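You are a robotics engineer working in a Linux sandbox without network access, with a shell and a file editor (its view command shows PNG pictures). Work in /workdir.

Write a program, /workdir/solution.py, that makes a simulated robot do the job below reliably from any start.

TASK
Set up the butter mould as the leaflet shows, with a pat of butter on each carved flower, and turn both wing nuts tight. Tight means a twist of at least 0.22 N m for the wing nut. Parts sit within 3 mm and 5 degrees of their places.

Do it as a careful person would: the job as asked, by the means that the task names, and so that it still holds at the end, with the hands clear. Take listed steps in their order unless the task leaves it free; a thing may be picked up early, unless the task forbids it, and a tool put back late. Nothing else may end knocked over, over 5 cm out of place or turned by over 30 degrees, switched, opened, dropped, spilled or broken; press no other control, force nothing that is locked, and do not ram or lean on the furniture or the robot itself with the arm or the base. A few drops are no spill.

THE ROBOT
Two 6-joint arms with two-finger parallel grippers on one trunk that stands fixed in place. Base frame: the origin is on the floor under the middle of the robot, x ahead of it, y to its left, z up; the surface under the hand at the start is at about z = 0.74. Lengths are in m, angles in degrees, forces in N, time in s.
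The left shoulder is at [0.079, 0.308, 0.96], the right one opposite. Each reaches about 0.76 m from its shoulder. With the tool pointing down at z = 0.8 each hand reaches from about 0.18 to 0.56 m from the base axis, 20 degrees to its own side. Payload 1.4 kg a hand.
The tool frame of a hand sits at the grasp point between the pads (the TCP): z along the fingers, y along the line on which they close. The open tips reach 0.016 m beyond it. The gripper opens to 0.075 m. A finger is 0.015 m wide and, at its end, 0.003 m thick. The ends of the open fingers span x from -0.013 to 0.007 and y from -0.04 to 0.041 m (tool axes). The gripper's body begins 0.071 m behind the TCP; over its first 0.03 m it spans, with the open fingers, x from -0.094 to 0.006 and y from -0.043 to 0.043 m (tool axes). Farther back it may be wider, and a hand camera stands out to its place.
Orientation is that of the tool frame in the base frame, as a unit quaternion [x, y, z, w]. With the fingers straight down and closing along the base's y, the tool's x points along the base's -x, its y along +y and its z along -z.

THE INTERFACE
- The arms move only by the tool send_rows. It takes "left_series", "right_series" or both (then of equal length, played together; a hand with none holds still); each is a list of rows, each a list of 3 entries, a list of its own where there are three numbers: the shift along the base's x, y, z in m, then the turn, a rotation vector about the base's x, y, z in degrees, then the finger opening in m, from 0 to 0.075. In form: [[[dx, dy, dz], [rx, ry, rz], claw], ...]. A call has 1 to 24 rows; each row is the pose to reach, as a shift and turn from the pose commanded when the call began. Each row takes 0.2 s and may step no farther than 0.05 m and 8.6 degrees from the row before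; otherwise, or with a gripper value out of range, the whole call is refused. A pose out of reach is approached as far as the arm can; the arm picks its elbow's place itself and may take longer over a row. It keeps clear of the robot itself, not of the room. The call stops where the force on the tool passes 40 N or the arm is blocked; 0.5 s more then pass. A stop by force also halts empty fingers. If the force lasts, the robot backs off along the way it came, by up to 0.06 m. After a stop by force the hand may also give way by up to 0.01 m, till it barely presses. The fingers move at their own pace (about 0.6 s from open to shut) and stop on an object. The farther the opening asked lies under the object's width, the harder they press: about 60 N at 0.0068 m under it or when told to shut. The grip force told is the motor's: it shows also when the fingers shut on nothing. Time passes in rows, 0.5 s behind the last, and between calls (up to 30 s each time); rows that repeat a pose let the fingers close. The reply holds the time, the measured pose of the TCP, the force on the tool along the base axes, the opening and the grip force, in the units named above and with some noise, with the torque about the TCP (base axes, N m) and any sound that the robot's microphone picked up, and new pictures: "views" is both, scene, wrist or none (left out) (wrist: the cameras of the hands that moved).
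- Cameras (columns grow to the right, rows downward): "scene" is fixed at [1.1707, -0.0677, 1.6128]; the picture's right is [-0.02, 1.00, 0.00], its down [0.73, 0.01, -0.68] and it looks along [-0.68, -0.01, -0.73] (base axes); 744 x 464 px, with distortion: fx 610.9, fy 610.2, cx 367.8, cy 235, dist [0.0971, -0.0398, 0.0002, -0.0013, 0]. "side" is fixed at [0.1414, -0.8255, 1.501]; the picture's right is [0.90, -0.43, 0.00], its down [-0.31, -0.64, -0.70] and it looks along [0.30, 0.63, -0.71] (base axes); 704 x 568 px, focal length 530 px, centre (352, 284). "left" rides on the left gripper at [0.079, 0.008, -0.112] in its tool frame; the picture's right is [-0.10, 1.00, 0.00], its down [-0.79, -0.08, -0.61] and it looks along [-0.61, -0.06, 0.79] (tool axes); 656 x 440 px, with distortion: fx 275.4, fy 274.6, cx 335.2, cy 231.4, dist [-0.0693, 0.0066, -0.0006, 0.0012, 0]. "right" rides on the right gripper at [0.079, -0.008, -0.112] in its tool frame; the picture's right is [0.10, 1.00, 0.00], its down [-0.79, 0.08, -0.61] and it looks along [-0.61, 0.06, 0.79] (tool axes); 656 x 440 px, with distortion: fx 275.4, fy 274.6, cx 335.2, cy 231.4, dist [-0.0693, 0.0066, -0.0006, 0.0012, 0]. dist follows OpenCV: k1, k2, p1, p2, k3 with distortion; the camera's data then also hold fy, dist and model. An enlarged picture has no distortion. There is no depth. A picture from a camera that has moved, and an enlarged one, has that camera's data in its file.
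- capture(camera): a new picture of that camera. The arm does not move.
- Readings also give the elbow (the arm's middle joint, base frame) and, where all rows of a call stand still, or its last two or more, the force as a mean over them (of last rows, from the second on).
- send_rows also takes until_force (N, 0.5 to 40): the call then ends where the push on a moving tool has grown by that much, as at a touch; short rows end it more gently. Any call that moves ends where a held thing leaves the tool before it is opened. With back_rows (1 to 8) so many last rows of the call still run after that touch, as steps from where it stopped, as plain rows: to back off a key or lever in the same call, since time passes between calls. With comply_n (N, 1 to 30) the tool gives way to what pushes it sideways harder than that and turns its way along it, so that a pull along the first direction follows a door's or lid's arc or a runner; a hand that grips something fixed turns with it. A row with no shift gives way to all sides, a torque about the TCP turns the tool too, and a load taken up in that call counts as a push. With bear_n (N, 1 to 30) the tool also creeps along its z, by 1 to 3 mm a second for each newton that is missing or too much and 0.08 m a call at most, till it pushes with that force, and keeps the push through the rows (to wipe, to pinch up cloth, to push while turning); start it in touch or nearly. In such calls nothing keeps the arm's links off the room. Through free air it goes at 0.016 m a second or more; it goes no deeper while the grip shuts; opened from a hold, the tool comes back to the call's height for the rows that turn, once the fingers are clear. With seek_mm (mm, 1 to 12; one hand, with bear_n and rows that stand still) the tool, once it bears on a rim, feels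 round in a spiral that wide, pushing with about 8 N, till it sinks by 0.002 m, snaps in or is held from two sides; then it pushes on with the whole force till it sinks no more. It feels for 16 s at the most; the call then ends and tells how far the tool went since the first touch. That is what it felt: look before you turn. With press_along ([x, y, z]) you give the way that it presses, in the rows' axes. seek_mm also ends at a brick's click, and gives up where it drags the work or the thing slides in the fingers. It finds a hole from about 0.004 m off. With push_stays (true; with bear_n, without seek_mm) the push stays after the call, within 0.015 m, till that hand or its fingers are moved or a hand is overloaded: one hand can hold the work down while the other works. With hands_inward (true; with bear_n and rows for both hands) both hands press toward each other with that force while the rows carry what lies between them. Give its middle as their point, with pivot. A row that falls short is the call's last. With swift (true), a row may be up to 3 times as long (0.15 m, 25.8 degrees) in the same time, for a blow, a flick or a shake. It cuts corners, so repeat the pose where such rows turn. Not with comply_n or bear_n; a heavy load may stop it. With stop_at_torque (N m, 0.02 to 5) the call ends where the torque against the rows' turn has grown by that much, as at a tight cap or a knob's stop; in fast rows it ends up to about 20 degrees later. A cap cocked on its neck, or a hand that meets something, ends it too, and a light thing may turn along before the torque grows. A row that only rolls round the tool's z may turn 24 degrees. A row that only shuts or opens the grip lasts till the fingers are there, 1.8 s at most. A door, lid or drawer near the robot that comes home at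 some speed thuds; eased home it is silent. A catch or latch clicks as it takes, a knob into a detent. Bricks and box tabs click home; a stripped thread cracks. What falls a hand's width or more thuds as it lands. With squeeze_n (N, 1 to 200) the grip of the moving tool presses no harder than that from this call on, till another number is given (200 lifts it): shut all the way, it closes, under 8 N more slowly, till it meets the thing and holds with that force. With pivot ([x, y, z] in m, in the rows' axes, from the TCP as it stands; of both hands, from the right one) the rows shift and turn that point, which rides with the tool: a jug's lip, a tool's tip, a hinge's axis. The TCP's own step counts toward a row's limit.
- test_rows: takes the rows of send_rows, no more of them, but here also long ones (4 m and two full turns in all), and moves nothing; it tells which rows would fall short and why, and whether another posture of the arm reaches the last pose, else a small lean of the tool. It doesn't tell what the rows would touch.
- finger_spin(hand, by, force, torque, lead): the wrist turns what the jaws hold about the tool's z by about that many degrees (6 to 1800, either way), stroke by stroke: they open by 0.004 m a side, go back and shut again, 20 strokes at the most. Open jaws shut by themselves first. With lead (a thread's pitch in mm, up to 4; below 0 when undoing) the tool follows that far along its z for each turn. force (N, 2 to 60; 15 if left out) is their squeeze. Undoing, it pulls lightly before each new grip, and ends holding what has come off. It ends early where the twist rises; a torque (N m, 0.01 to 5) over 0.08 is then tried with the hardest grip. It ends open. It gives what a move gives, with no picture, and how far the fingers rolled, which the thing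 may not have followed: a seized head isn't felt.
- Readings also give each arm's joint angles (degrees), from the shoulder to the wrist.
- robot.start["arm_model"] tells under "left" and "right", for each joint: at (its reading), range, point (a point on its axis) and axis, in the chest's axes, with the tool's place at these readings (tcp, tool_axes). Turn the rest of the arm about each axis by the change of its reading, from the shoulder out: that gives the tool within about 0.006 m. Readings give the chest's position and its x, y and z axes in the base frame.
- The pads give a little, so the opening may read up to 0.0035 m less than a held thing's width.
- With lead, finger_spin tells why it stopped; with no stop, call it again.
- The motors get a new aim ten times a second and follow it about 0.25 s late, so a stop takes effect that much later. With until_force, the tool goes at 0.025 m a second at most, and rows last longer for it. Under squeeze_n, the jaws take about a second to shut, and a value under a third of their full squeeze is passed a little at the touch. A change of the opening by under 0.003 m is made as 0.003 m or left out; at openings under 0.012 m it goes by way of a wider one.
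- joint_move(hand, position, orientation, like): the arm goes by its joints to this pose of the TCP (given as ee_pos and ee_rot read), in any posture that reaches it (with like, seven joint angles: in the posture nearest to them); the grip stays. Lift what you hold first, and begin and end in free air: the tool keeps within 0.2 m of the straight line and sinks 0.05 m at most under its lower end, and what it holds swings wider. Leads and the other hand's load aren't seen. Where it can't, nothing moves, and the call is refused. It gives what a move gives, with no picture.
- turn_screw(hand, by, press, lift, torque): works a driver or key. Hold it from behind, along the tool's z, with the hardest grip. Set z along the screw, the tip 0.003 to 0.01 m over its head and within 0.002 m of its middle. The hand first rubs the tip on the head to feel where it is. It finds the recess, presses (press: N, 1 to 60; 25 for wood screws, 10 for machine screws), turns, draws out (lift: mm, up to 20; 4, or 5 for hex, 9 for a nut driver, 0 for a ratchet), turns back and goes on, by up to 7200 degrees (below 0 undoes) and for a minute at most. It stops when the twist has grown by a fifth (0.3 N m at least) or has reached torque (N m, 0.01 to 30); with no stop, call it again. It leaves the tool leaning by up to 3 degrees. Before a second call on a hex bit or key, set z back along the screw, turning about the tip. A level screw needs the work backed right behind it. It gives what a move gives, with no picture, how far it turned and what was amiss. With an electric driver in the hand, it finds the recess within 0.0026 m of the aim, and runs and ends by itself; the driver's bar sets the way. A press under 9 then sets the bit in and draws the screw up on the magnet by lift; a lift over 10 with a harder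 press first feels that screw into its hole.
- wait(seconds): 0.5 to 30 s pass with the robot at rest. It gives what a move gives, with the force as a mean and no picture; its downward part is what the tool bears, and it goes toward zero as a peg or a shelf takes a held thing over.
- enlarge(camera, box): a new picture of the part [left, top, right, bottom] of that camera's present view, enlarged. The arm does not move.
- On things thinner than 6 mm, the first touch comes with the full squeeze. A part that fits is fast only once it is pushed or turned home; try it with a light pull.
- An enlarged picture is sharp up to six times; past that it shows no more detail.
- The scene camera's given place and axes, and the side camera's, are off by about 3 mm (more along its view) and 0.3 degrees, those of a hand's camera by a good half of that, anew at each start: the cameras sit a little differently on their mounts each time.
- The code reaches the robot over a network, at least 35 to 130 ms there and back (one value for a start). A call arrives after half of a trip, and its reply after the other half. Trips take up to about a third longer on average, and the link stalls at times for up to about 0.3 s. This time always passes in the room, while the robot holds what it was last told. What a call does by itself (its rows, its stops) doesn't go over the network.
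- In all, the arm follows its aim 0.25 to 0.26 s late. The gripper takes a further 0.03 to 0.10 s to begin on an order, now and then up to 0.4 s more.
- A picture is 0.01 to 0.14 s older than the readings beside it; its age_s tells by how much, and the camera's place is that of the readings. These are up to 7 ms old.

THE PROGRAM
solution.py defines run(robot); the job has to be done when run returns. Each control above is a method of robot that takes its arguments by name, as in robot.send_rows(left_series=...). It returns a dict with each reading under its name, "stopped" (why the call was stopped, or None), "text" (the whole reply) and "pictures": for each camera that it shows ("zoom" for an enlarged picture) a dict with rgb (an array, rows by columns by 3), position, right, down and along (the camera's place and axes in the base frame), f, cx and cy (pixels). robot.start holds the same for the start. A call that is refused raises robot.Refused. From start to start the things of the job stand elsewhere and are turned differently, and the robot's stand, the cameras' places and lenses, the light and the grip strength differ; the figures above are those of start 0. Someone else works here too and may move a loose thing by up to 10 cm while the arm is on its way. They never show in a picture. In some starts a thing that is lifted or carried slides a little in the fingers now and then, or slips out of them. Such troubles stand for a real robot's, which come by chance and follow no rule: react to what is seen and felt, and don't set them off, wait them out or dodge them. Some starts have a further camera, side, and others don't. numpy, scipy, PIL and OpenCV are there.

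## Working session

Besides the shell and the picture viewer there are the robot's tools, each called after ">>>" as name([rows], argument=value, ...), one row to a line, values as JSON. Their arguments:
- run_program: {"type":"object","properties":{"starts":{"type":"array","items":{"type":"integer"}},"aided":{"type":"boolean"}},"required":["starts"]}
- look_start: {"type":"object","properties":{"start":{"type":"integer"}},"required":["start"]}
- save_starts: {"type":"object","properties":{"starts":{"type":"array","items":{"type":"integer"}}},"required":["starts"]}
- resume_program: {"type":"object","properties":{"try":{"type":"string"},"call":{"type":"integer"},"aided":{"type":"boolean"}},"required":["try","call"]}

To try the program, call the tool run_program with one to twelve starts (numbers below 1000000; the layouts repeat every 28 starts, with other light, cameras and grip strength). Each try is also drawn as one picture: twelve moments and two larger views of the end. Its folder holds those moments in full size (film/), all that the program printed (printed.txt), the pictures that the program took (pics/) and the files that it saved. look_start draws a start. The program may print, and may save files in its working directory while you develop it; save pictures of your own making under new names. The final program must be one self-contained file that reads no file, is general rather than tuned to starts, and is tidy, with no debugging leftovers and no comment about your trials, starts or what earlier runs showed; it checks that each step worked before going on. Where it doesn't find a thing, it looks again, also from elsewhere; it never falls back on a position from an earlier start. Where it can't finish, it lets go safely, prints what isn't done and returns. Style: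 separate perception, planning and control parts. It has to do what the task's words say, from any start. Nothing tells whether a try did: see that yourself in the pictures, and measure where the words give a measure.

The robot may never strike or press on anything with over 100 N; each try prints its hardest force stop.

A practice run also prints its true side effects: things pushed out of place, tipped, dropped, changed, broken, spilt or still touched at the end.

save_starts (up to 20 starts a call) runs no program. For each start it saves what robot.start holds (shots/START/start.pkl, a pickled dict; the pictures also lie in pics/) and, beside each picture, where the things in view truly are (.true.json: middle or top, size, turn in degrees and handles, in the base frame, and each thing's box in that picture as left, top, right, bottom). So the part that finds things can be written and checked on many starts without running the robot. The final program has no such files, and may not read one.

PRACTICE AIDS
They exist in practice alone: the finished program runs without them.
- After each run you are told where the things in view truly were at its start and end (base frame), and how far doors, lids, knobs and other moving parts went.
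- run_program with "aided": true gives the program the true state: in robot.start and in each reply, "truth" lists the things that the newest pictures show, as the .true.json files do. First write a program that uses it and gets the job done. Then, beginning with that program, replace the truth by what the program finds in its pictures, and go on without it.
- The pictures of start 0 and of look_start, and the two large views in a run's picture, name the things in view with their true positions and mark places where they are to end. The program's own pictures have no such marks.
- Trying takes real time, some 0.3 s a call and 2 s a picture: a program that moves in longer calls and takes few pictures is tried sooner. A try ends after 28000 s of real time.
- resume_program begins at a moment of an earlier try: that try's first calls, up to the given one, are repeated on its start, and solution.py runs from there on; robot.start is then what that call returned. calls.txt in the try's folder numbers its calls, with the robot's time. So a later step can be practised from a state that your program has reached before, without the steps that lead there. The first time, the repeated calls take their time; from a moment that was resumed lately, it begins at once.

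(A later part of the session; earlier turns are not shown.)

```bash
cd /workdir; cat src/planning.py src/control.py
```

```text
from world import *

# ---------------------------------------------------------------- planning

OPEN, STUD = 0.075, 0.118
PAD = np.array([-2.5, 0, 9]) * MM
TIP = np.vstack([(5, 16), FINGER_BACK[:5]]) * MM


def raised(m, height):
    return moved(m, UP * height)


def between(a, b, part):
    d, turn = pose_gap(a, b)
    return moved(a, d * part, turn * part)


def box_dots(xs, ys, zs, spacing):
    grid = np.stack(np.meshgrid(*(np.linspace(a, b, int((b - a) / spacing) + 2) for a, b in (xs, ys, zs))), -1).reshape(-1, 3)
    return grid[((grid == grid.min(0)) | (grid == grid.max(0))).any(1)]


class HandCloud:
    """Points on the gripper and its camera, in the tool frame."""

    def __init__(self):
        back = np.insert(np.vstack([(5, 16), FINGER_BACK]), 1, 0, axis=1)
        thick = np.interp(-back[:, 2], -FINGER_FRONT[:, 2], FINGER_FRONT[:, 1])
        lines = (back, back + np.outer(thick, [0, 1, 0]), FINGER_FRONT, FINGER_FRONT * [1, 0, 1])
        finger = np.vstack([dots(line, 4)[dots(line, 4)[:, 2] > -4] for line in lines] + [dots(line, 10) for line in lines])
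        body = np.vstack([box_dots((-94, 7), (-50, 50), (-105, -58), 15), box_dots((-74, -14), (-30, 30), (-190, -105), 22),
                          box_dots((74, 100), (-22, 22), (-135, -106), 15), dots([(-14, 0, -130), (74, 0, -125)], 12)])
        self.points = np.vstack([finger * [1, -1, 1], finger, body]) * MM
        self.side = np.outer(np.repeat([-0.5, 0.5, 0], [len(finger), len(finger), len(body)]), [0, 1, 0])
        self.tip = self.points[:, 2] > -5 * MM
        self.body = body * MM
        self.hull = self.at(OPEN)[ConvexHull(self.at(OPEN)).vertices]

    def at(self, opening):
        return self.points + self.side * np.asarray(opening)[..., None, None]


CLOUD = HandCloud()


def pinch(x, y, low, heading, lean):
    """The tool pose with the pads over (x, y) and the lowest point of the fingers at the height `low`."""
    rot = tool_rot(heading, lean)
    pad = rot @ PAD
    return pose(rot, (x - pad[0], y - pad[1], low + (TIP @ [math.sin(lean), math.cos(lean)]).max()))


class Grasps:
    """The ways to hold a kind of part: tool poses in the part's frame, widths and costs."""

    def __init__(self, shape, rows):
        def spares_part(tool):
            body = apply(tool, CLOUD.body) - UP * shape.size[2] / 2
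            return (np.abs(body) - shape.size / 2).max(1).min() > 6 * MM

        rows = [row for row in rows if spares_part(row[0])]
        self.tools, self.widths, self.costs = (np.array(column) for column in zip(*rows))


def flat_grasps(low, sides, leans=range(-30, 51, 10)):
    """Grasps on a pair of faces. Each side is a heading (degrees), a width and places along the faces (mm), with costs."""
    return [(pinch(*rot_z(heading * DEG)[:2, 0] * along * MM, low * MM, heading * DEG, lean * DEG), width * MM,
             cost + ((lean - 8) / 38) ** 2)
            for first, width, places in sides for heading in (first, first + 180)
            for along, cost in places for lean in leans]


def nut_grasps():
    tips = UP * 16.4 * MM
    return [(pose(rot, tips - rot @ [-1.5 * MM, 0, 10.5 * MM]), 46 * MM, abs(lean) / 200)
            for heading in (-90, 90) for lean in range(-135, 136, 15) for rot in [tool_rot(heading * DEG, lean * DEG)]]


SHAPES = {shape.name: shape for shape in (make() for make in MAKE.values())}
GRASPS = {kind: Grasps(SHAPES[kind], rows) for kind, rows in {
    "carved plate": flat_grasps(2.5, [(0, 46, [(0, 0), (-12, 0.3), (-20, 1.2)]), (90, 66, [(0, 0.8), (-11, 1.4)])],
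                                (*range(-30, 41, 10), 47)),
    "butter pat": flat_grasps(17, [(0, 44, [(0, 0)]), (90, 64, [(0, 1.2)])]),
    "pressing block": flat_grasps(13.5, [(heading, 20.4, [(0, 0.2 * (heading % 90 > 0))]) for heading in range(0, 180, 15)]),
    "long side": flat_grasps(35, [(0, 10, [(-19, 0.1), (21, 0), (-36, 0.6), (38, 0.4)])]),
    "cross board": flat_grasps(33, [(0, 10, [(-2, 0), (-7, 0.3)])]),
    "press bar": flat_grasps(2.5, [(0, 28, [(0, 0), (25, 0.3), (-25, 0.5)])]),
    "wing nut": nut_grasps()}.items()}

LYING = pose(rot_x(math.pi / 2), (0, 11.5 * MM, 9 * MM))
TIPPED = pose(rot_x(12 * DEG), UP * 2 * MM)


class Floor:
    """The table seen from above, in cells: where a part may be put down, and how high unknown things stand."""

    CELL, CORNER, SIZE = 2 * MM, np.array([-0.1, -0.9]), (550, 900)

    def __init__(self):
        self.usable = np.zeros(self.SIZE, bool)
        self.heights = np.full(self.SIZE, TABLE, np.float32)
        self.paint(self.heights, [(x, y) for x in (-0.1, 0.125) for y in (-0.4, 0.4)], 0.91)

    @classmethod
    def cells(cls, pts):
        at = np.rint((np.asarray(pts)[..., :2] - cls.CORNER) / cls.CELL).astype(int)
        return np.clip(at[..., 0], 0, cls.SIZE[0] - 1), np.clip(at[..., 1], 0, cls.SIZE[1] - 1)

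    @classmethod
    def paint(cls, image, pts, value):
        cv2.fillConvexPoly(image, cv2.convexHull(np.column_stack(cls.cells(pts)[::-1]).astype(np.int32)), float(value))


class Relief:
    """How high everything stands on each cell, grown sideways by 2, 6 and 16 mm."""

    def __init__(self, floor, bodies):
        layer = np.zeros(Floor.SIZE, np.float32)
        for pts in sorted((apply(b.pose, c) for b in bodies for _, c in b.shape.solids), key=lambda c: c[:, 2].max()):
            Floor.paint(layer, pts, pts[:, 2].max())
        self.floor, self.heights = floor, np.maximum(layer, floor.heights)
        self.grown = np.stack([cv2.dilate(self.heights, cv2.getStructuringElement(cv2.MORPH_ELLIPSE, (k, k)))
                               for k in (3, 7, 17)])

    def above(self, pts, level):
        return pts[..., 2] - self.grown[(level, *Floor.cells(pts))]

    def crowding(self, tools, openings):
        """Cost of having the hand at these poses: infinite where it would touch, raised where it comes close."""
        pts = CLOUD.at(openings) @ tools[:, :3, :3].transpose(0, 2, 1) + tools[:, None, :3, 3]
        level, margin = np.where(CLOUD.tip, 0, 1), np.where(CLOUD.tip, -0.5 * MM, 3 * MM)
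        touches = (self.above(pts, level) < margin).any(1)
        return np.where(touches, np.inf, 0.6 * (self.above(pts, level + 1) < margin).any(1))

    def room(self, reserved=()):
        """Each cell's distance from the nearest one on which nothing may be put."""
        free = (self.floor.usable & (self.heights < TABLE + 3 * MM)).astype(np.uint8)
        for pts in reserved:
            Floor.paint(free, pts, 0)
        return cv2.distanceTransform(free, cv2.DIST_L2, 5) * Floor.CELL


def squeeze_cost(value, least, easy):
    return np.where(value < least, np.inf, 2 * np.clip((easy - value) / (easy - least), 0, None) ** 2)


def reach_cost(hand, tools):
    """How hard these tool poses are for the arm: infinite out of reach or with the hand in the table."""
    q, spare = hand.kin.solve(tools)
    q = q - hand.error[Hand.OFFSET]
    room = np.minimum(q - hand.kin.low, hand.kin.high - q)[..., [0, 1, 3, 4, 5]].min(-1)
    room = np.minimum(room, hand.kin.high[2] - q[..., 2] - 15 * DEG)
    lowest = (tools[..., 2, :3] @ CLOUD.hull.T).min(-1) + tools[..., 2, 3]
    cost = squeeze_cost(spare, 2 * MM, 45 * MM) + squeeze_cost(room, 4 * DEG, 22 * DEG)
    return np.where(lowest > TABLE - 1 * MM, cost, np.inf)


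def footprint(shape, where, margin=0.0):
    half = shape.size[:2] / 2 + margin
    return apply(where, box_dots((-half[0], half[0]), (-half[1], half[1]), (0, 0), 0.012))


class Move:
    """One pick and place. `tool` is the grasp in the part's frame; `goal` is None for a place on the table."""

    def __init__(self, cost, thing, hand, tool, width, place, goal):
        self.cost, self.thing, self.hand, self.tool = cost, thing, hand, tool
        self.width, self.place, self.goal = width, place, goal


class Planner:
    REGRASP = 2.5

    def __init__(self, world, floor):
        self.world, self.floor = world, floor
        self.hands = list(world.hands.values())
        self.reserved = []

    def relief(self, *without):
        return Relief(self.floor, [t for t in self.world.things if t not in without and not t.holder])

    def spots(self, thing, relief):
        """Resting poses on free table, and their costs."""
        room = relief.room(self.reserved)
        grid = np.mgrid[0.2:0.6:0.02, -0.6:0.6:0.02].reshape(2, -1).T
        space = room[Floor.cells(grid)] - min(norm(thing.shape.size[:2]) / 2, 0.045)
        chosen = []
        for hand in self.hands:
            cost = squeeze_cost(space, 0.012, 0.06) + ((np.linalg.norm(grid - hand.kin.foot[:2], axis=1) - 0.33) / 0.2) ** 2
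            for _ in range(14):
                best = np.argmin(cost)
                if cost[best] < np.inf:
                    chosen.append((grid[best], squeeze_cost(space[best], 0.012, 0.06)))
                    cost[np.linalg.norm(grid - grid[best], axis=1) < 0.045] = np.inf
        nut = thing.kind == "wing nut"
        flat = {"wing nut": (LYING, TIPPED)}.get(thing.kind, (np.eye(4),))
        found = [(pose(rot_z(yaw * DEG), (*at, TABLE)) @ rest, cost + norm(at - thing.pose[:2, 3]))
                 for at, cost in chosen for yaw in range(0, 360 if nut else 180, 20) for rest in flat]
        found = [row for row in found if nut or room[Floor.cells(footprint(thing.shape, row[0]))].min() > 0.015]
        return np.array([p for p, _ in found]).reshape(-1, 4, 4), np.array([c for _, c in found])

    def route(self, thing, goals, goal_costs=0.0, aside=False, regrasp=True, barred=()):
        """The first move of the cheapest way to one of the goals, by way of the table where need be or if `aside`."""
        grasps, relief = GRASPS[thing.kind], self.relief(thing)

        def reach(places, lift=0.0):
            tools = places[:, None] @ grasps.tools
            return np.array([reach_cost(hand, tools + shift(0, 0, lift) - np.eye(4)) for hand in self.hands])

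        def crowding(place, slack):
            return relief.crowding(place @ grasps.tools, np.minimum(grasps.widths + slack, OPEN))

        here = reach(thing.pose[None]) + crowding(thing.pose, 16 * MM) + grasps.costs
        for hand, tool in barred:
            here[self.hands.index(hand), 0, np.abs(grasps.tools - tool).max((1, 2)) < 1e-6] = np.inf
        places, count = np.array(goals), len(goals)
        cost = np.maximum(reach(places), reach(places, 0.04)) + [crowding(p, 6 * MM) for p in places] + goal_costs
        stay = np.zeros(count)
        if regrasp and (aside or (here + cost).min() > self.REGRASP):
            spots, spot_costs = self.spots(thing, relief)
            places, cost = np.vstack([places, spots]), np.hstack([cost, reach(spots)])
            stay = np.concatenate([stay, spot_costs + self.REGRASP])
        checked, final = set(range(count)), np.arange(len(places)) < count
        while True:
            onward = [np.where(final, 0.0, np.inf)]
            for _ in range(2):
                held = (cost + onward[-1][:, None]).min(1, keepdims=True)
                onward.append(np.where(final, 0.0, (cost + grasps.costs + held).min((0, 2)) + stay))
            total = here + cost + np.where(final & aside, np.inf, onward[2])[:, None]
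            if total.min() == np.inf:
                return None
            h, p, g = np.unravel_index(np.argmin(total), total.shape)
            then = np.argmin((cost[:, p:p + 1] + grasps.costs + cost).min((0, 2)) + onward[1])
            if p < count or {p, then} <= checked:
                return Move(total.min(), thing, self.hands[h], grasps.tools[g], grasps.widths[g], places[p],
                            p if p < count else None)
            for spot in {p, then} - checked:
                cost[:, spot] += crowding(places[spot], 16 * MM)
                checked.add(spot)

    def path(self, hand, goal, opening):
        """Tool poses that lead to the goal: up, over what is in the way, and down."""
        relief, start = self.relief(), hand.tool
        cloud = np.vstack([CLOUD.at(max(opening, hand.width))[::2]]
                          + [apply(t.grip, t.shape.rim) for t in self.world.things if t.holder is hand])
        best = (-np.inf, None)
        for tuck in (0.0, 0.12):
            for level in TABLE + np.array([0.025, 0.05, 0.08, 0.11, 0.14, 0.18]):
                ends = [raised(m, max(0.0, level - apply(m, cloud)[:, 2].min())) for m in (start, goal)]
                a, b = (hand.joints_for(m) for m in ends)
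                middle = hand.true_tool((a + b) / 2)
                inward = unit((hand.kin.foot - middle[:3, 3]) * [1, 1, 0]) * tuck
                middle = moved(middle, inward + UP * max(0.0, level - apply(middle, cloud)[:, 2].min()))
                c = hand.joints_for(middle)
                steps = [np.linspace(p, q, int(np.abs(q - p).max() / (3 * DEG)) + 2) for p, q in ((a, c), (c, b))]
                gap = min(relief.above(apply(hand.true_tool(q), cloud), 2).min() for q in np.vstack(steps))
                if gap > best[0] + 2 * MM:
                    best = (gap, [ends[0], middle, ends[1]])
                if gap > 0.018:
                    return best[1]
        return best[1]

    def loose(self):
        return [t for t in self.world.things if t.kind in ("carved plate", "pressing block", "press bar", "wing nut")]

    def lying_on(self, base, where):
        """The loose parts that would be in the way of the base at this pose."""
        def gap(thing):
            pts = apply(inv(where) @ thing.pose, thing.shape.rim)
            return (np.abs(pts[:, :2]) - base.shape.size[:2] / 2).max(1).min()

        return [t for t in self.loose() if gap(t) < 0.025]

    def site(self, base):
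        """Where the base is best worked on."""
        room = self.relief(base, *self.loose()).room()
        outline = footprint(base.shape, np.eye(4))
        best = (np.inf, base.pose)
        for yaw in np.arange(30, 151, 10) * DEG:
            for x, y in np.mgrid[0.29:0.5:0.015, -0.18:0.21:0.015].reshape(2, -1).T:
                cost = ((x - 0.35) / 0.055) ** 2 + ((y - 0.01) / 0.07) ** 2 + ((yaw - math.pi / 2) / 0.4) ** 2
                if cost < best[0]:
                    where = pose(rot_z(yaw_of(base.pose) + wrap(yaw - yaw_of(base.pose), math.pi)), (x, y, TABLE))
                    cost += squeeze_cost(room[Floor.cells(apply(where, outline))].min(), 0.012, 0.05)
                    cost += sum({"wing nut": 0.1, "press bar": 1.5}.get(t.kind, 0.7) for t in self.lying_on(base, where))
                    best = min(best, (cost, where), key=lambda row: row[0])
        return best[1]

    def carry_base(self, base, site):
        """For each hand its tool poses on a stud at both ends of the base's way, and how high the base must be lifted."""
        relief = self.relief(base)
        turns = [(heading * DEG, lean * DEG) for lean in range(0, 51, 10) for heading in range(-180, 180, 10)]
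        upright = np.array([pinch(0, 0, 0.062, *turn) for turn in turns])
        headings, leans = np.array(turns).T
        best = (np.inf, None)
        for where in (site, site @ pose(rot_z(math.pi))):
            turn = wrap(yaw_of(where) - yaw_of(base.pose))
            twist = wrap(headings - headings[:, None] - turn) ** 2 + np.where(leans == leans[:, None], 0, np.inf)
            for ways in ((-1, 1), (1, -1)):
                total, tools = turn ** 2, {}
                for hand, way in zip(self.hands, ways):
                    ends = [upright + shift(*apply(m, [way * STUD, 0, 0])) - np.eye(4) for m in (base.pose, where)]
                    costs = [reach_cost(hand, e) + relief.crowding(e, np.full(len(e), 0.045))
                             + wrap(headings - math.atan2(*(e[0, :3, 3] - hand.kin.foot)[1::-1])) ** 2 for e in ends]
                    both = costs[0][:, None] + costs[1] + twist + (leans - 0.4) ** 2
                    i, j = np.unravel_index(np.argmin(both), both.shape)
                    total, tools[hand] = total + both[i, j], (ends[0][i], ends[1][j])
                for part in (0, 0.5, 1):
                    if self.apart({hand: between(*ends, part) for hand, ends in tools.items()}) < 0.035:
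                        total = np.inf
                best = min(best, (total, tools, where), key=lambda row: row[0])
        if best[1] is None:
            return None
        swept = np.vstack([footprint(base.shape, between(base.pose, best[2], part)) for part in np.linspace(0, 1, 20)])
        highest = relief.grown[(1, *Floor.cells(swept))].max() - TABLE
        return best[1], best[2], highest + 0.015 if highest > 2 * MM else 0.0

    def apart(self, tools):
        """The gap between the two arms with their tools at these poses."""
        clouds = []
        for hand, tool in tools.items():
            joints = hand.kin.frames(hand.joints_for(tool))[0]
            links = dots(joints[2:5], 0.03)
            clouds.append((np.vstack([apply(tool, CLOUD.at(OPEN)[::4]), links]), len(links)))
        (a, a_links), (b, b_links) = clouds
        gaps = np.linalg.norm(a[:, None] - b, axis=2)
        gaps[-a_links:] -= 0.04
        gaps[:, -b_links:] -= 0.04
        return gaps.min()
from planning import *

# ---------------------------------------------------------------- control

ROW_SHIFT, ROW_TURN, MAX_ROWS = 0.045, 8.0 * DEG, 24


class Lag:
    """How far each joint comes to rest from its aim: friction against the last motion, and sag. Learnt on the way."""

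    def __init__(self):
        self.state = np.column_stack([np.array([0.13, 0.3, 0.25, 0.12, 0.2, 0.15]), np.zeros(6)]) * DEG
        self.cov = np.tile(np.diag([0.12 * DEG, 0.2 * DEG]) ** 2, (6, 1, 1))

    def lead(self, motion):
        return self.state[:, 0] * np.tanh(motion / (0.04 * DEG)) + self.state[:, 1]

    def learn(self, motion, travel, lag):
        self.cov[:, 0, 0] += (0.01 * DEG) ** 2
        self.cov[:, 1, 1] += (0.02 * DEG) ** 2 + (0.004 * travel) ** 2
        for j in np.flatnonzero(np.abs(motion) > 0.08 * DEG):
            row = np.array([np.sign(motion[j]), 1])
            gain = self.cov[j] @ row / (row @ self.cov[j] @ row + (0.06 * DEG) ** 2)
            self.state[j] += gain * np.clip(lag[j] - row @ self.state[j], -0.4 * DEG, 0.4 * DEG)
            self.cov[j] -= np.outer(gain, row @ self.cov[j])


class Arm:
    """Moves one hand by true poses and looks through its camera."""

    def __init__(self, link, world, name):
        self.link, self.world, self.name = link, world, name
        self.hand = world.hands[name]
        self.kin, self.lag = self.hand.kin, Lag()
        self.aim = self.hand.reading.copy()
        self.opening = min(self.hand.width, OPEN)
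        self.picture = self.view = None

    def rows(self, aims):
        return [[d.tolist(), (a / DEG).tolist(), self.opening] for d, a in (pose_gap(self.aim, p) for p in aims)]

    def update(self, reply, aim):
        self.aim = self.hand.reading.copy() if reply["stopped"] else aim
        self.picture = reply["pictures"].get(self.name)

    def send(self, aims, opening=None, look=False, **options):
        """Plays these commanded poses. Returns why it stopped, or None."""
        self.opening = self.opening if opening is None else float(np.clip(opening, 0, OPEN))
        for first in range(0, len(aims), MAX_ROWS):
            part = aims[first:first + MAX_ROWS]
            if look and first + MAX_ROWS >= len(aims):
                options["views"] = "wrist"
            reply = self.link.send_rows(**{self.name + "_series": self.rows(part)}, **options)
            self.world.take_reading(reply)
            self.update(reply, part[-1])
            if reply["stopped"]:
                return reply["stopped"]
        return None

    def aims(self, tools, pace=1.0):
        """Commanded poses that take the tool through these true poses, straight in joint space, ahead by the lag."""
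        aims, aimed, was = [self.aim], self.kin.solve(self.aim)[0], self.hand.joints_for(self.hand.tool)
        for tool in tools:
            q = self.hand.joints_for(tool)
            goal, count = q + self.lag.lead(q - was), 1
            while True:
                leg = [aims[-1]] + [self.kin.frames(aimed + (goal - aimed) * i / count)[2] for i in range(1, count + 1)]
                gaps = [pose_gap(a, b) for a, b in zip(leg, leg[1:])]
                over = max(max(norm(d) / ROW_SHIFT, norm(a) / ROW_TURN) for d, a in gaps) / pace
                if over <= 1 or count > 200:
                    break
                count = max(count + 1, int(count * over))
            aims, aimed, was = aims + leg[1:], goal, q
        return aims[1:]

    def go(self, tools, opening=None, pace=1.0, free=True, **options):
        """Moves through these true poses; `free` says that nothing is touched on the way."""
        before = self.hand.joints_for(self.hand.tool)
        last = self.hand.joints_for(tools[-2]) if len(tools) > 1 else before
        aims = self.aims(tools, pace)
        stopped = self.send(aims + aims[-1:], opening, **options)
        if free and not stopped:
            now = self.hand.joints_for(self.hand.tool)
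            motion = self.hand.joints_for(tools[-1]) - last if len(tools) > 1 else now - before
            self.lag.learn(motion, np.abs(now - before).max(), self.kin.solve(self.aim)[0] - now)
        return stopped

    def straight(self, tool, step=0.015, start=None):
        """True poses on the straight way to this one, from where the tool is or from `start`."""
        start = self.hand.tool if start is None else start
        d, a = pose_gap(start, tool)
        count = max(1, math.ceil(max(norm(d) / step, norm(a) / (ROW_TURN * 0.9))))
        return [between(start, tool, i / count) for i in range(1, count + 1)]

    def grip(self, opening, rows=1, **options):
        return self.send([self.aim] * rows, opening, **options)

    def look(self):
        """Fits the model to the picture from where the hand now is."""
        self.view = View(self.picture or self.link.capture(camera=self.name)["pictures"][self.name])
        self.picture = None
        self.world.observe(self.view, self.hand)


def go_together(paths, **options):
    """Takes both arms through their true poses, row by row."""
    aims = {arm: arm.aims(tools) for arm, tools in paths.items()}
    count = max(map(len, aims.values()))
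    aims = {arm: [rows[len(rows) * i // count] for i in range(count)] + rows[-1:] for arm, rows in aims.items()}
    for first in range(0, count + 1, MAX_ROWS):
        parts = {arm: rows[first:first + MAX_ROWS] for arm, rows in aims.items()}
        reply = next(iter(aims)).link.send_rows(**{arm.name + "_series": arm.rows(p) for arm, p in parts.items()}, **options)
        next(iter(aims)).world.take_reading(reply)
        for arm, part in parts.items():
            arm.update(reply, part[-1])
        if reply["stopped"]:
            return reply["stopped"]
    return None
```

```bash
cd /workdir; cat src/skills.py src/job.py src/harness.py; cat lay.py mont.py t_plan.py
```

```text
from control import *


class Trouble(Exception):
    """A step did not go as planned; the job looks again and plans anew."""


class Seat:
    """A part's place in the base's frame. It is let go `drop` above it and may first touch at the `entries` above it."""

    def __init__(self, kind, x, y, z, turn=0, entries=(), drop=0):
        self.kind, self.pose = kind, pose(rot_z(turn * DEG), np.array([x, y, z]) * MM)
        self.entries, self.drop = np.array(entries) * MM, drop * MM
        self.thing = None

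    def poses(self):
        return [self.pose @ pose(rot_z(a * DEG)) for a in range(0, 360, 30 if self.kind == "wing nut" else 180)]


def leaflet_steps():
    return [[Seat("carved plate", x, 0, 24, entries=[5]) for x in (-39, 39)],
            [Seat("long side", 0, y, 18, entries=[18, 6]) for y in (-29, 29)],
            [Seat("cross board", x, 0, 24, 90, entries=[50, 22]) for x in (0, -78, 78)],
            [Seat("butter pat", x, 0, 36, entries=[38], drop=23) for x in (-39, 39)],
            [Seat("pressing block", x, 0, 64, entries=[10]) for x in (-39, 39)],
            [Seat("press bar", 0, 0, 97, entries=[23])],
            [Seat("wing nut", x, 0, 120, entries=[1]) for x in (-118, 118)]]


SQUEEZE = {"butter pat": 4.0, "wing nut": 12.0}
ON_TABLE = spread((2, 2, 0.2), (0.2, 0.2, 4))


class Worker:
    """The handling skills."""

    def __init__(self, link, world, planner):
        self.link, self.world, self.planner = link, world, planner
        self.arms = {hand: Arm(link, world, name) for name, hand in world.hands.items()}
        self.base = world.of_kind("base")[0]

    def note(self, *words):
        pass

    def travel(self, arm, goal, opening=None, look=True):
        up, middle, over = self.planner.path(arm.hand, goal, arm.opening if opening is None else opening)
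        rise = arm.straight(up, 0.025) if norm(pose_gap(arm.hand.tool, up)[0]) > 2 * MM else []
        arm.go(rise + [middle, over] + arm.straight(goal, 0.02, over), opening, look=look)

    def park(self, arm):
        side = np.sign(arm.kin.foot[1])
        home = pose(tool_rot(side * 0.5, 0), (0.25, side * 0.46, 0.98))
        if norm(pose_gap(arm.hand.tool, home)[0]) > 0.05:
            self.travel(arm, home, look=False)

    def call_on(self, hand):
        """The arm of this hand, with the other one out of its way."""
        for other, arm in self.arms.items():
            if other is not hand:
                self.park(arm)
        return self.arms[hand]

    def watch(self, arm, *things):
        arm.look()
        self.note("look", arm, things)

    def steer(self, arm, target, tolerance, tries=3):
        """Corrects by the readings till the tool is at the pose."""
        for _ in range(tries):
            if norm(pose_gap(arm.hand.tool, target)[0]) < tolerance:
                break
            arm.go([target], pace=0.3)

    def pick(self, arm, move):
        thing, hand = move.thing, arm.hand
        opening = min(move.width + 18 * MM, OPEN)
        over = apply(thing.pose, thing.shape.corners)[:, 2].max() - apply(thing.pose @ move.tool, CLOUD.hull)[:, 2].min()
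        self.travel(arm, raised(thing.pose @ move.tool, over + 0.04), opening)
        self.watch(arm, thing)
        arm.go(arm.straight(raised(thing.pose @ move.tool, over + 0.005)), look=True)
        self.watch(arm, thing)
        arm.go(arm.straight(thing.pose @ move.tool, 0.006))
        self.steer(arm, thing.pose @ move.tool, 1.2 * MM)
        self.note("grasp", arm, thing.pose @ move.tool)
        arm.grip(0, squeeze_n=SQUEEZE.get(thing.kind, 200))
        self.note("width", hand.width / MM, move.width / MM)
        if not -4.5 * MM < hand.width - move.width < 2.5 * MM:
            raise Trouble("the grip on the %s failed" % thing.kind)
        planned, grip = inv(move.tool), inv(hand.tool) @ thing.pose
        d, turn = pose_gap(planned, grip)
        if thing.kind == "pressing block":
            upright = planned[:3, 2]
            cov = spread((0.5, 0.5, 0.5), (0.4, 1, 0.4)) + spread((1, 0, 1), (0, 0, 3), planned[:3, :3])
            turn = turn * [0, 1, 0] + upright * (turn @ upright)
        elif thing.kind == "wing nut":
            cov, turn = spread((1.5, 0.7, 1.5), 9), turn * [0, 1, 0]
        else:
            cov, turn = spread((1.2, 0.2, 1.2), (0.4, 1.5, 0.25)), turn * [0, 1, 0]
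        self.world.take(thing, hand, moved(planned, d * [1, 0, 1], turn), cov)
        arm.go(arm.straight(raised(hand.tool, 0.03), 0.01), look=True)
        self.watch(arm, thing)

    def let_go(self, arm, move, slack):
        """Opens the fingers a little and takes the hand straight up."""
        arm.grip(min(move.width + slack, OPEN), 2)
        self.world.put(move.thing, move.thing.pose, spread(1.5, 2), arm.hand)

    def put_down(self, arm, move):
        thing = move.thing
        self.travel(arm, raised(move.place @ inv(thing.grip), 0.02))
        self.watch(arm, thing)
        arm.go(arm.straight(move.place @ inv(thing.grip), 0.005), free=False)
        self.let_go(arm, move, 0.012)
        flat = pose(rot_z(yaw_of(thing.pose)), (*thing.pose[:2, 3], TABLE))
        if abs(thing.pose[2, 2]) < 0.7:
            flat = flat @ pose(rot_x(math.copysign(math.pi / 2, thing.pose[2, 1])), UP * 9 * MM)
        self.world.put(thing, flat, ON_TABLE)
        arm.go(arm.straight(raised(arm.hand.tool, 0.05)), look=True)
        self.watch(arm, thing)

    def misfit(self, thing, place):
        """How far the part's lower corners are from over their places, and how high it is above them."""
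        corners = np.array([(x, y, 0) for x in (-0.5, 0.5) for y in (-0.5, 0.5)]) * thing.shape.size
        gaps = apply(inv(place) @ thing.pose, corners) - corners
        return np.abs(gaps[:, :2]).max(), gaps[:, 2].max()

    def align(self, arm, thing, place, tolerance, tries=5):
        """Looks and corrects till the held part hovers at place(), which follows what the pictures show."""
        for _ in range(tries):
            self.watch(arm, thing, self.base)
            aside, above = self.misfit(thing, place())
            self.note("align", thing, place())
            if aside < tolerance and abs(above) < 1.5 * MM:
                return
            arm.go([place() @ inv(thing.grip)], pace=0.3, look=True)
        self.watch(arm, thing, self.base)

    def insert(self, arm, move, seat):
        thing, local = move.thing, seat.poses()[move.goal]

        def place(height):
            return self.base.pose @ raised(local, height)

        def tool(height):
            return place(height) @ inv(thing.grip)

        self.travel(arm, tool(seat.entries[0] + 0.025))
        self.watch(arm, thing, self.base)
        for entry, below in zip(seat.entries, [*(seat.entries[1:] + 3 * MM), seat.drop]):
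            for attempt in range(6):
                arm.go(arm.straight(tool(entry + 3 * MM), 0.008), look=True)
                self.align(arm, thing, lambda: place(entry + 3 * MM), 0.4 * MM)
                depth = max(entry - 7 * MM, below - 2 * MM)
                arm.go(arm.straight(tool(depth), 0.003), free=False, look=True)
                self.note("down", thing, place(0), entry, depth, arm.hand.force)
                self.watch(arm, thing, self.base)
                self.note("down", thing, place(0), entry, depth, arm.hand.force)
                if self.misfit(thing, place(0))[1] < entry - 2.5 * MM:
                    break
            else:
                raise Trouble("the %s does not go in" % thing.kind)
        arm.go(arm.straight(tool(seat.drop - 2 * MM * (seat.drop == 0)), 0.005), free=False)
        self.note("down", thing, place(0), 0, 0, arm.hand.force)
        self.let_go(arm, move, 0.007)
        self.world.put(thing, place(0), spread((1, 1, 2), 1.5), self.base)
        arm.go(arm.straight(raised(arm.hand.tool, 0.05), 0.01), look=True)
        self.watch(arm, thing, self.base)
        self.note("placed", thing, place(0))
        thing.base, seat.thing = self.base, thing

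    def move_base(self, site):
        base = self.base
        for attempt in range(2):
            tools, site, lift = self.planner.carry_base(base, site)
            for hand, (start, _) in tools.items():
                self.travel(self.arms[hand], raised(start, 0.075), 0.045)
                self.watch(self.arms[hand], base)
            tools, site, lift = self.planner.carry_base(base, site)
            if all(norm(pose_gap(hand.tool, ends[0])[1]) < 0.3 for hand, ends in tools.items()):
                break
        arms = {self.arms[hand]: ends for hand, ends in tools.items()}
        for arm, (start, _) in arms.items():
            arm.go(arm.straight(raised(start, 0.06)) + arm.straight(start, start=raised(start, 0.06)))
            self.steer(arm, start, 1.5 * MM)
            arm.grip(0, squeeze_n=30)
            self.note("width", arm.hand.width / MM, 16)
        first = base.pose
        studs = {arm: apply(inv(first), apply(ends[0], PAD)) for arm, ends in arms.items()}
        count = int(max(norm(pose_gap(*ends)[0]) for ends in arms.values()) / 0.012) + 2

        def tool(arm, part, height):
            m = between(*arms[arm], part)
            return moved(m, apply(between(first, site, part), studs[arm]) - apply(m, PAD) + UP * height)

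        rises = np.linspace(0, lift, int(lift / 0.01) + 2)[1:]
        way = [(0, h) for h in rises] + [(p, lift) for p in np.linspace(0, 1, count)[1:]] + [(1, lift - h) for h in rises]
        go_together({arm: [tool(arm, *at) for at in way] for arm in arms})
        a, b = sorted(arms, key=lambda arm: studs[arm][0])
        pads = [apply(arm.hand.tool, PAD) for arm in (a, b)]
        where = pose(rot_z(math.atan2(*(pads[1] - pads[0])[1::-1])), (*np.mean(pads, 0)[:2], TABLE))
        self.note("base", where, site, lift)
        self.world.put(base, where, spread((3, 3, 0.2), (0.1, 0.1, 1.5)))
        for arm in arms:
            arm.grip(0.045, 2)
        for arm in arms:
            arm.go(arm.straight(raised(arm.hand.tool, 0.08)), look=True)
            self.watch(arm, base)
from skills import *


class Job:
    def __init__(self, worker):
        self.worker, self.world, self.planner = worker, worker.world, worker.planner
        self.steps = leaflet_steps()
        self.site = None
        self.prepared = False

    def route(self, thing, seats, base_pose, aside=False):
        goals = [base_pose @ raised(p, seat.drop) for seat in seats for p in seat.poses()]
        costs = np.where(GRASPS[thing.kind].tools[:, 2, 2] < -0.999, 0, np.inf) if thing.kind == "wing nut" else 0.0
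        return self.planner.route(thing, goals, costs, aside, regrasp=thing.kind not in ("long side", "cross board"))

    def prepare(self):
        base = self.worker.base
        if self.site is None:
            self.site = self.planner.site(base)
            self.planner.reserved = [footprint(base.shape, self.site, 0.03)]
        there = self.planner.lying_on(base, self.site)
        if there:
            thing = there[0]
            move = self.route(thing, next(s for s in self.steps if s[0].kind == thing.kind), self.site, aside=True)
            self.worker.note("move", move)
            arm = self.worker.call_on(move.hand)
            self.worker.pick(arm, move)
            self.worker.put_down(arm, move)
        else:
            self.worker.move_base(self.site)
            self.planner.reserved = [footprint(base.shape, base.pose, 0.03)]
            self.prepared = True

    def advance(self):
        """Does the next piece of work. Returns False when there is none left."""
        if not self.prepared:
            self.prepare()
            return True
        seat = next((seat for step in self.steps for seat in step if not seat.thing), None)
        if seat is None:
            return False
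        moves = [self.route(t, [seat], self.worker.base.pose) for t in self.world.of_kind(seat.kind) if not t.base]
        move = min((m for m in moves if m), key=lambda m: m.cost)
        self.worker.note("move", move)
        arm = self.worker.call_on(move.hand)
        self.worker.pick(arm, move)
        if move.goal is None:
            self.worker.put_down(arm, move)
        else:
            self.worker.insert(arm, move, seat)
        return True
import pickle, time, os, json, sys
from job import *
import world as W
np.set_printoptions(precision=1,suppress=True,linewidth=170)
SH={k:SHAPES[f().name] for k,f in MAKE.items()}
def truth_pose(t):
    n=t['name']; c=np.array(t['centre'],float); R=rot_z(t['yaw']*DEG)
    if n=='wing nut' and t['tilt']>45:
        R=R@rot_x(math.pi/2); return pose(R,c-R[:,2]*.0115)
    c[2]=t['foot_top_z'][0]; return pose(R,c)
class Link:
    def __init__(s,robot,n=0): s.robot=robot; s.n=n; s.start=robot.start; s.clock=0; s.Refused=robot.Refused; s.truth={}
    def __getattr__(s,k):
        if k.startswith('__') or k=='robot': raise AttributeError(k)
        f=getattr(s.robot,k)
        def call(**kw):
            s.n+=1; r=f(**kw); s.clock=r.get('clock') or s.clock
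            if r.get('truth'): s.truth=r['truth']
            if REC: os.makedirs('rec',exist_ok=True); pickle.dump((k,kw,r),open('rec/%03d.pkl'%s.n,'wb'))
            if r['stopped']: print('  [%d] STOP'%s.n,r['stopped'])
            for line in r['text'].split('\n'):
                if not line.startswith(('clock','left_','right_','chest','taken','left joints','right joints','truth')) and k!='enlarge': print('  [%d] >'%s.n,line[:300])
            return r
        return call
    def __getstate__(s): return {k:v for k,v in s.__dict__.items() if k not in('robot','Refused','start')}
def draw(view,bodies,hands=(),scale=2,crop=None,scene=None,spacing=3):
    im=cv2.resize(view.rgb,None,fx=scale,fy=scale,interpolation=cv2.INTER_CUBIC)
    for b in bodies:
        e=visible_edges(view,b,scene or bodies,hands,spacing)
        for p,r in zip(e['pixel'],e['rim']):
            cv2.circle(im,tuple(np.round(((p+.5)*scale-.5)*16).astype(int).tolist()),9,(255,0,255) if r else (0,255,0),-1,cv2.LINE_AA,4)
    if crop: im=im[int(crop[1]*scale):int(crop[3]*scale),int(crop[0]*scale):int(crop[2]*scale)]
    return im
def zoom_box(view,pts,pad=8):
    px=view.project(pts)[0]; lo=np.maximum(px.min(0)-pad,0); hi=np.minimum(px.max(0)+pad,[view.width,view.height])
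    return [int(lo[0]),int(lo[1]),int(hi[0]),int(hi[1])] if (hi-lo).min()>8 else None
def add_truth(w,things,cov=spread((1,1,.2),(.2,.2,1))):
    from planning import Floor
    for t in things:
        if t['name'] in SH and t['name']!='leaflet': w.add(Thing(SH[t['name']],truth_pose(t)),cov)
    if not w.of_kind('board stand'):
        c=sorted(w.of_kind('cross board'),key=lambda t:t.pose[1,3])[-1]
        w.add(Thing(SH['board stand'],c.pose@pose(rot_z(-math.pi/2),[0,0,-.008])),cov)
    if not w.of_kind('slate'):
        a,b=w.of_kind('butter pat'); w.add(Thing(SH['butter slate'],pose(a.pose[:3,:3]@rot_z(math.pi/2),(a.pose[:3,3]+b.pose[:3,3])/2-UP*.008)),spread((3,3,.2),(.2,.2,2)))
    fl=Floor(); u=np.zeros(Floor.SIZE,np.uint8)
    lo=min(apply(t.pose,t.shape.corners)[:,0].min() for t in w.things); hi=max(apply(t.pose,t.shape.corners)[:,1].max() for t in w.things)
    Floor.paint(u,[(x,y) for x in(lo-.02,.7) for y in(-.55,hi)],1); fl.usable=u>0
    return fl

def f1(v,k=1): return '['+' '.join('%.1f'%x for x in np.asarray(v)/k)+']'
def lean_of(T): return math.degrees(math.asin(np.clip(-T[2,0],-1,1)))
class DevWorker(Worker):
    def note(s,what,*a):
        n='[%d %.0fs]'%(s.link.n,s.link.clock)
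        if what=='look':
            arm,things=a; print(n,'look',arm.name[0],' '.join('%s %.2f/%d'%(t.kind[:5],*t.seen) for t in things),'| bad:',[t.kind[:5] for t in s.world.things if t.seen[1]>10 and t.seen[0]<.6])
            im=draw(arm.view,[t for t in s.world.things if t.seen[1]],[b for h in s.world.hands.values() for b in h.bodies()],scene=s.world.things)
            os.makedirs('ov',exist_ok=True); cv2.imwrite('ov/%03d.jpg'%s.link.n,im[...,::-1],[1,85])
        elif what=='grasp': d,r=pose_gap(a[1],a[0].hand.tool); print(n,'grasp miss',f1(d,MM),f1(r,DEG))
        elif what in('align','down','placed'):
            m=inv(a[1])@a[0].pose; print(n,what,f1(m[:3,3],MM),f1(log_rot(m[:3,:3]),DEG),*(('entry %.0f cmd %.0f F'%(a[2]/MM,a[3]/MM),f1(a[4])) if what=='down' else ()))
            if what=='placed': s.show_truth(a[0])
        elif what=='move': m=a[0]; print(n,'=== move',m.thing.kind,m.hand.name,'cost %.1f lean %.0f w %.0f'%(m.cost,lean_of(m.place@m.tool),m.width/MM),f1(m.thing.pose[:3,3],MM),'->',f1(m.place[:3,3],MM),m.goal)
        elif what=='base': print(n,'base',f1(a[0][:3,3],MM),'%.1f'%(yaw_of(a[0])/DEG),'site',f1(a[1][:3,3],MM),'%.1f'%(yaw_of(a[1])/DEG),a[2])
        else: print(n,what,*[round(x,2) if isinstance(x,float) else x for x in a])
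    def show_truth(s,thing):
        tr=[t for t in s.link.truth if t['name'] in SH and SH[t['name']].name==thing.kind]
        if tr:
            t=min(tr,key=lambda t:norm(np.array(t['centre'])-thing.centre)); print('    truth',t['centre'],t['yaw'],t['tilt'],t['foot_top_z'],'est',f1(thing.centre,MM),'%.1f'%(yaw_of(thing.pose)/DEG))
def save(job):
    for a in job.worker.arms.values(): a.view=None
    os.makedirs('ck',exist_ok=True); pickle.dump(job,open('ck/%03d.pkl'%job.worker.link.n,'wb')); print('CHECKPOINT',job.worker.link.n,'%.0fs real'%(time.time()-T0))
def load(path,robot):
    job=pickle.load(open(path,'rb')); l=job.worker.link; l.robot=robot; l.start=robot.start; l.Refused=robot.Refused
    for t in job.world.things: t.shape=SHAPES[t.kind]
    return job
T0=time.time()
GOLOG=[]; LOOKLOG=[]
_go=Arm.go
def go_logged(s,tools,*a,**k):
    q0=s.hand.joints_for(s.hand.tool); r=_go(s,tools,*a,**k)
    GOLOG.append(dict(n=s.link.n,arm=s.name,q0=q0,qs=[s.hand.joints_for(t) for t in tools],aim=s.kin.solve(s.aim)[0],q=s.hand.joints_for(s.hand.tool),free=k.get('free',True),lag=s.lag.state.copy(),force=s.hand.force))
    if VERB:
        d,t=pose_gap(tools[-1],s.hand.tool); g=GOLOG[-1]
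        print('   go miss',f1(d,MM),f1(t,DEG),'dq',np.round((g['q']-g['qs'][-1])/DEG,2).tolist(),'aim-q',np.round((g['aim']-g['q'])/DEG,2).tolist())
    pickle.dump(GOLOG,open('go.pkl','wb'))
    return r
Arm.go=go_logged
_look=Arm.look
def look_logged(s):
    p=s.hand.tool; _look(s); d,t=pose_gap(p,s.hand.tool)
    LOOKLOG.append(dict(n=s.link.n,arm=s.name,q=s.hand.joints.copy(),reading=s.hand.reading.copy(),tool=s.hand.tool,before=p,err=s.hand.error.copy(),held=[t.kind for t in s.world.things if t.holder is s.hand],pts=sum(t.seen[1] for t in s.world.things if t.seen[0]>.6 and not t.holder)))
    pickle.dump(LOOKLOG,open('look.pkl','wb'))
    if VERB: print('   look moved tool',f1(d,MM),f1(t,DEG))
Arm.look=look_logged
VERB=False
REC=True
import json,glob,pickle,numpy as np,sys
def truth(s):
    th={}
    for f in sorted(glob.glob(f'shots/{s}/pics/*.true.json')):
        for t in json.load(open(f))['things']:
            th[(t['name'],tuple(t['centre']))]=t
    return list(th.values())
if __name__=='__main__':
  for s in range(20):
    d=pickle.load(open(f'shots/{s}/start.pkl','rb'))
    print('==',s,'cams',list(d['pictures']), 'scene',d['pictures']['scene']['position'], d['pictures']['scene']['f'], d['pictures']['scene']['rgb'].shape,'hand f',d['pictures']['left']['f'],d['pictures']['left']['rgb'].shape,'chest',d['chest position'], d['left_ee_pos'], d['right_ee_pos'])
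    th=sorted(truth(s),key=lambda t:t['name'])
    print('; '.join(f"{t['name']} {t['centre'][0]:.2f},{t['centre'][1]:.2f},{t['centre'][2]:.3f} y{t['yaw']:.0f}"+(f" t{t['tilt']}" if t['tilt'] else '') for t in th if t['name'] not in('cross board','long side')))
import sys
from PIL import Image, ImageDraw
def montage(files,out,cols=3,w=None,labels=None):
    ims=[Image.open(f).convert('RGB') if isinstance(f,str) else Image.fromarray(f) for f in files]
    if w: ims=[i.resize((w,int(i.height*w/i.width)),Image.LANCZOS) for i in ims]
    W=max(i.width for i in ims);H=max(i.height for i in ims)
    rows=(len(ims)+cols-1)//cols
    M=Image.new('RGB',(W*cols,H*rows))
    for k,i in enumerate(ims):
        M.paste(i,((k%cols)*W,(k//cols)*H))
        lab=labels[k] if labels else (files[k][-40:] if isinstance(files[k],str) else str(k))
        d=ImageDraw.Draw(M); d.rectangle([(k%cols)*W,(k//cols)*H,(k%cols)*W+6*len(lab)+4,(k//cols)*H+12],fill=(0,0,0)); d.text(((k%cols)*W+2,(k//cols)*H),lab,fill=(255,255,0))
    M.save(out)
if __name__=='__main__':
    montage(sys.argv[4:],sys.argv[1],int(sys.argv[2]),int(sys.argv[3]) or None)
import sys; sys.path.insert(0,'src')
from harness import *
from planning import *
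from lay import truth
def make(s):
    st=pickle.load(open(f'shots/{s}/start.pkl','rb')); w=World(st); fl=add_truth(w,truth(s)); return w,Planner(w,fl)
SEATS=[('carved plate',shift(x*.039,0,.022)) for x in(-1,1)]+[('long side',shift(0,y*.029,.016)) for y in(-1,1)]+[('cross board',pose(rot_z(math.pi/2),(x*.078,0,.022))) for x in(0,-1,1)]+[('butter pat',shift(x*.039,0,.057)) for x in(-1,1)]+[('pressing block',shift(x*.039,0,.062)) for x in(-1,1)]+[('press bar',shift(0,0,.095))]+[('wing nut',shift(x*.118,0,.119)) for x in(-1,1)]
def lean(T): return math.degrees(math.asin(np.clip(T[2,0]*-1,-1,1)))
for s in map(int,sys.argv[1:]):
    w,P=make(s); base=w.of_kind('base')[0]; t0=time.time()
    where=P.site(base); there=P.lying_on(base,where); cb=P.carry_base(base,where); print('lift',cb and cb[2],end=' '); P.reserved=[footprint(base.shape,where,.03)]
    print(s,'site',where[:2,3]/MM,round(yaw_of(where)/DEG),[t.kind[:3] for t in there],end=' | ')
    def goals(k,m): return [where@m@pose(rot_z(a*DEG)) for a in (range(0,360,30) if k=='wing nut' else (0,180))]
    def gc(k): return np.where(GRASPS[k].tools[:,2,2]<-.999,0,np.inf) if k=='wing nut' else 0
    for t in there:
        m=P.route(t,sum((goals(k,m) for k,m in SEATS if k==t.kind),[]),gc(t.kind),aside=True)
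        if not m: print('NO aside',t.kind,end=' '); continue
        t.pose=m.place
    base.pose=where; P.reserved=[footprint(base.shape,where,.02)]
    for k,seat in SEATS:
        for n in range(4):
            ms=[P.route(t,goals(k,seat),gc(k),regrasp='board' not in k and 'side' not in k) for t in w.of_kind(k) if not t.base]
            ms=[m for m in ms if m]
            if not ms: print('NONE',k,[np.linalg.norm(t.pose[:2,3]-[.06,np.sign(t.pose[1,3])*.3]).round(3) for t in w.of_kind(k) if not t.base],end=' '); break
            m=min(ms,key=lambda m:m.cost); m.thing.pose=m.place
            if m.goal is None: print('~',end=''); continue
            if k=='butter pat': m.thing.pose=raised(m.place,-.023)
            m.thing.base=base; print('%s%s%d:%.1f'%(k[:2],m.hand.name[0].upper(),lean(m.place@m.tool),m.cost),end=' '); break
    print('%.0fs'%(time.time()-t0))
```

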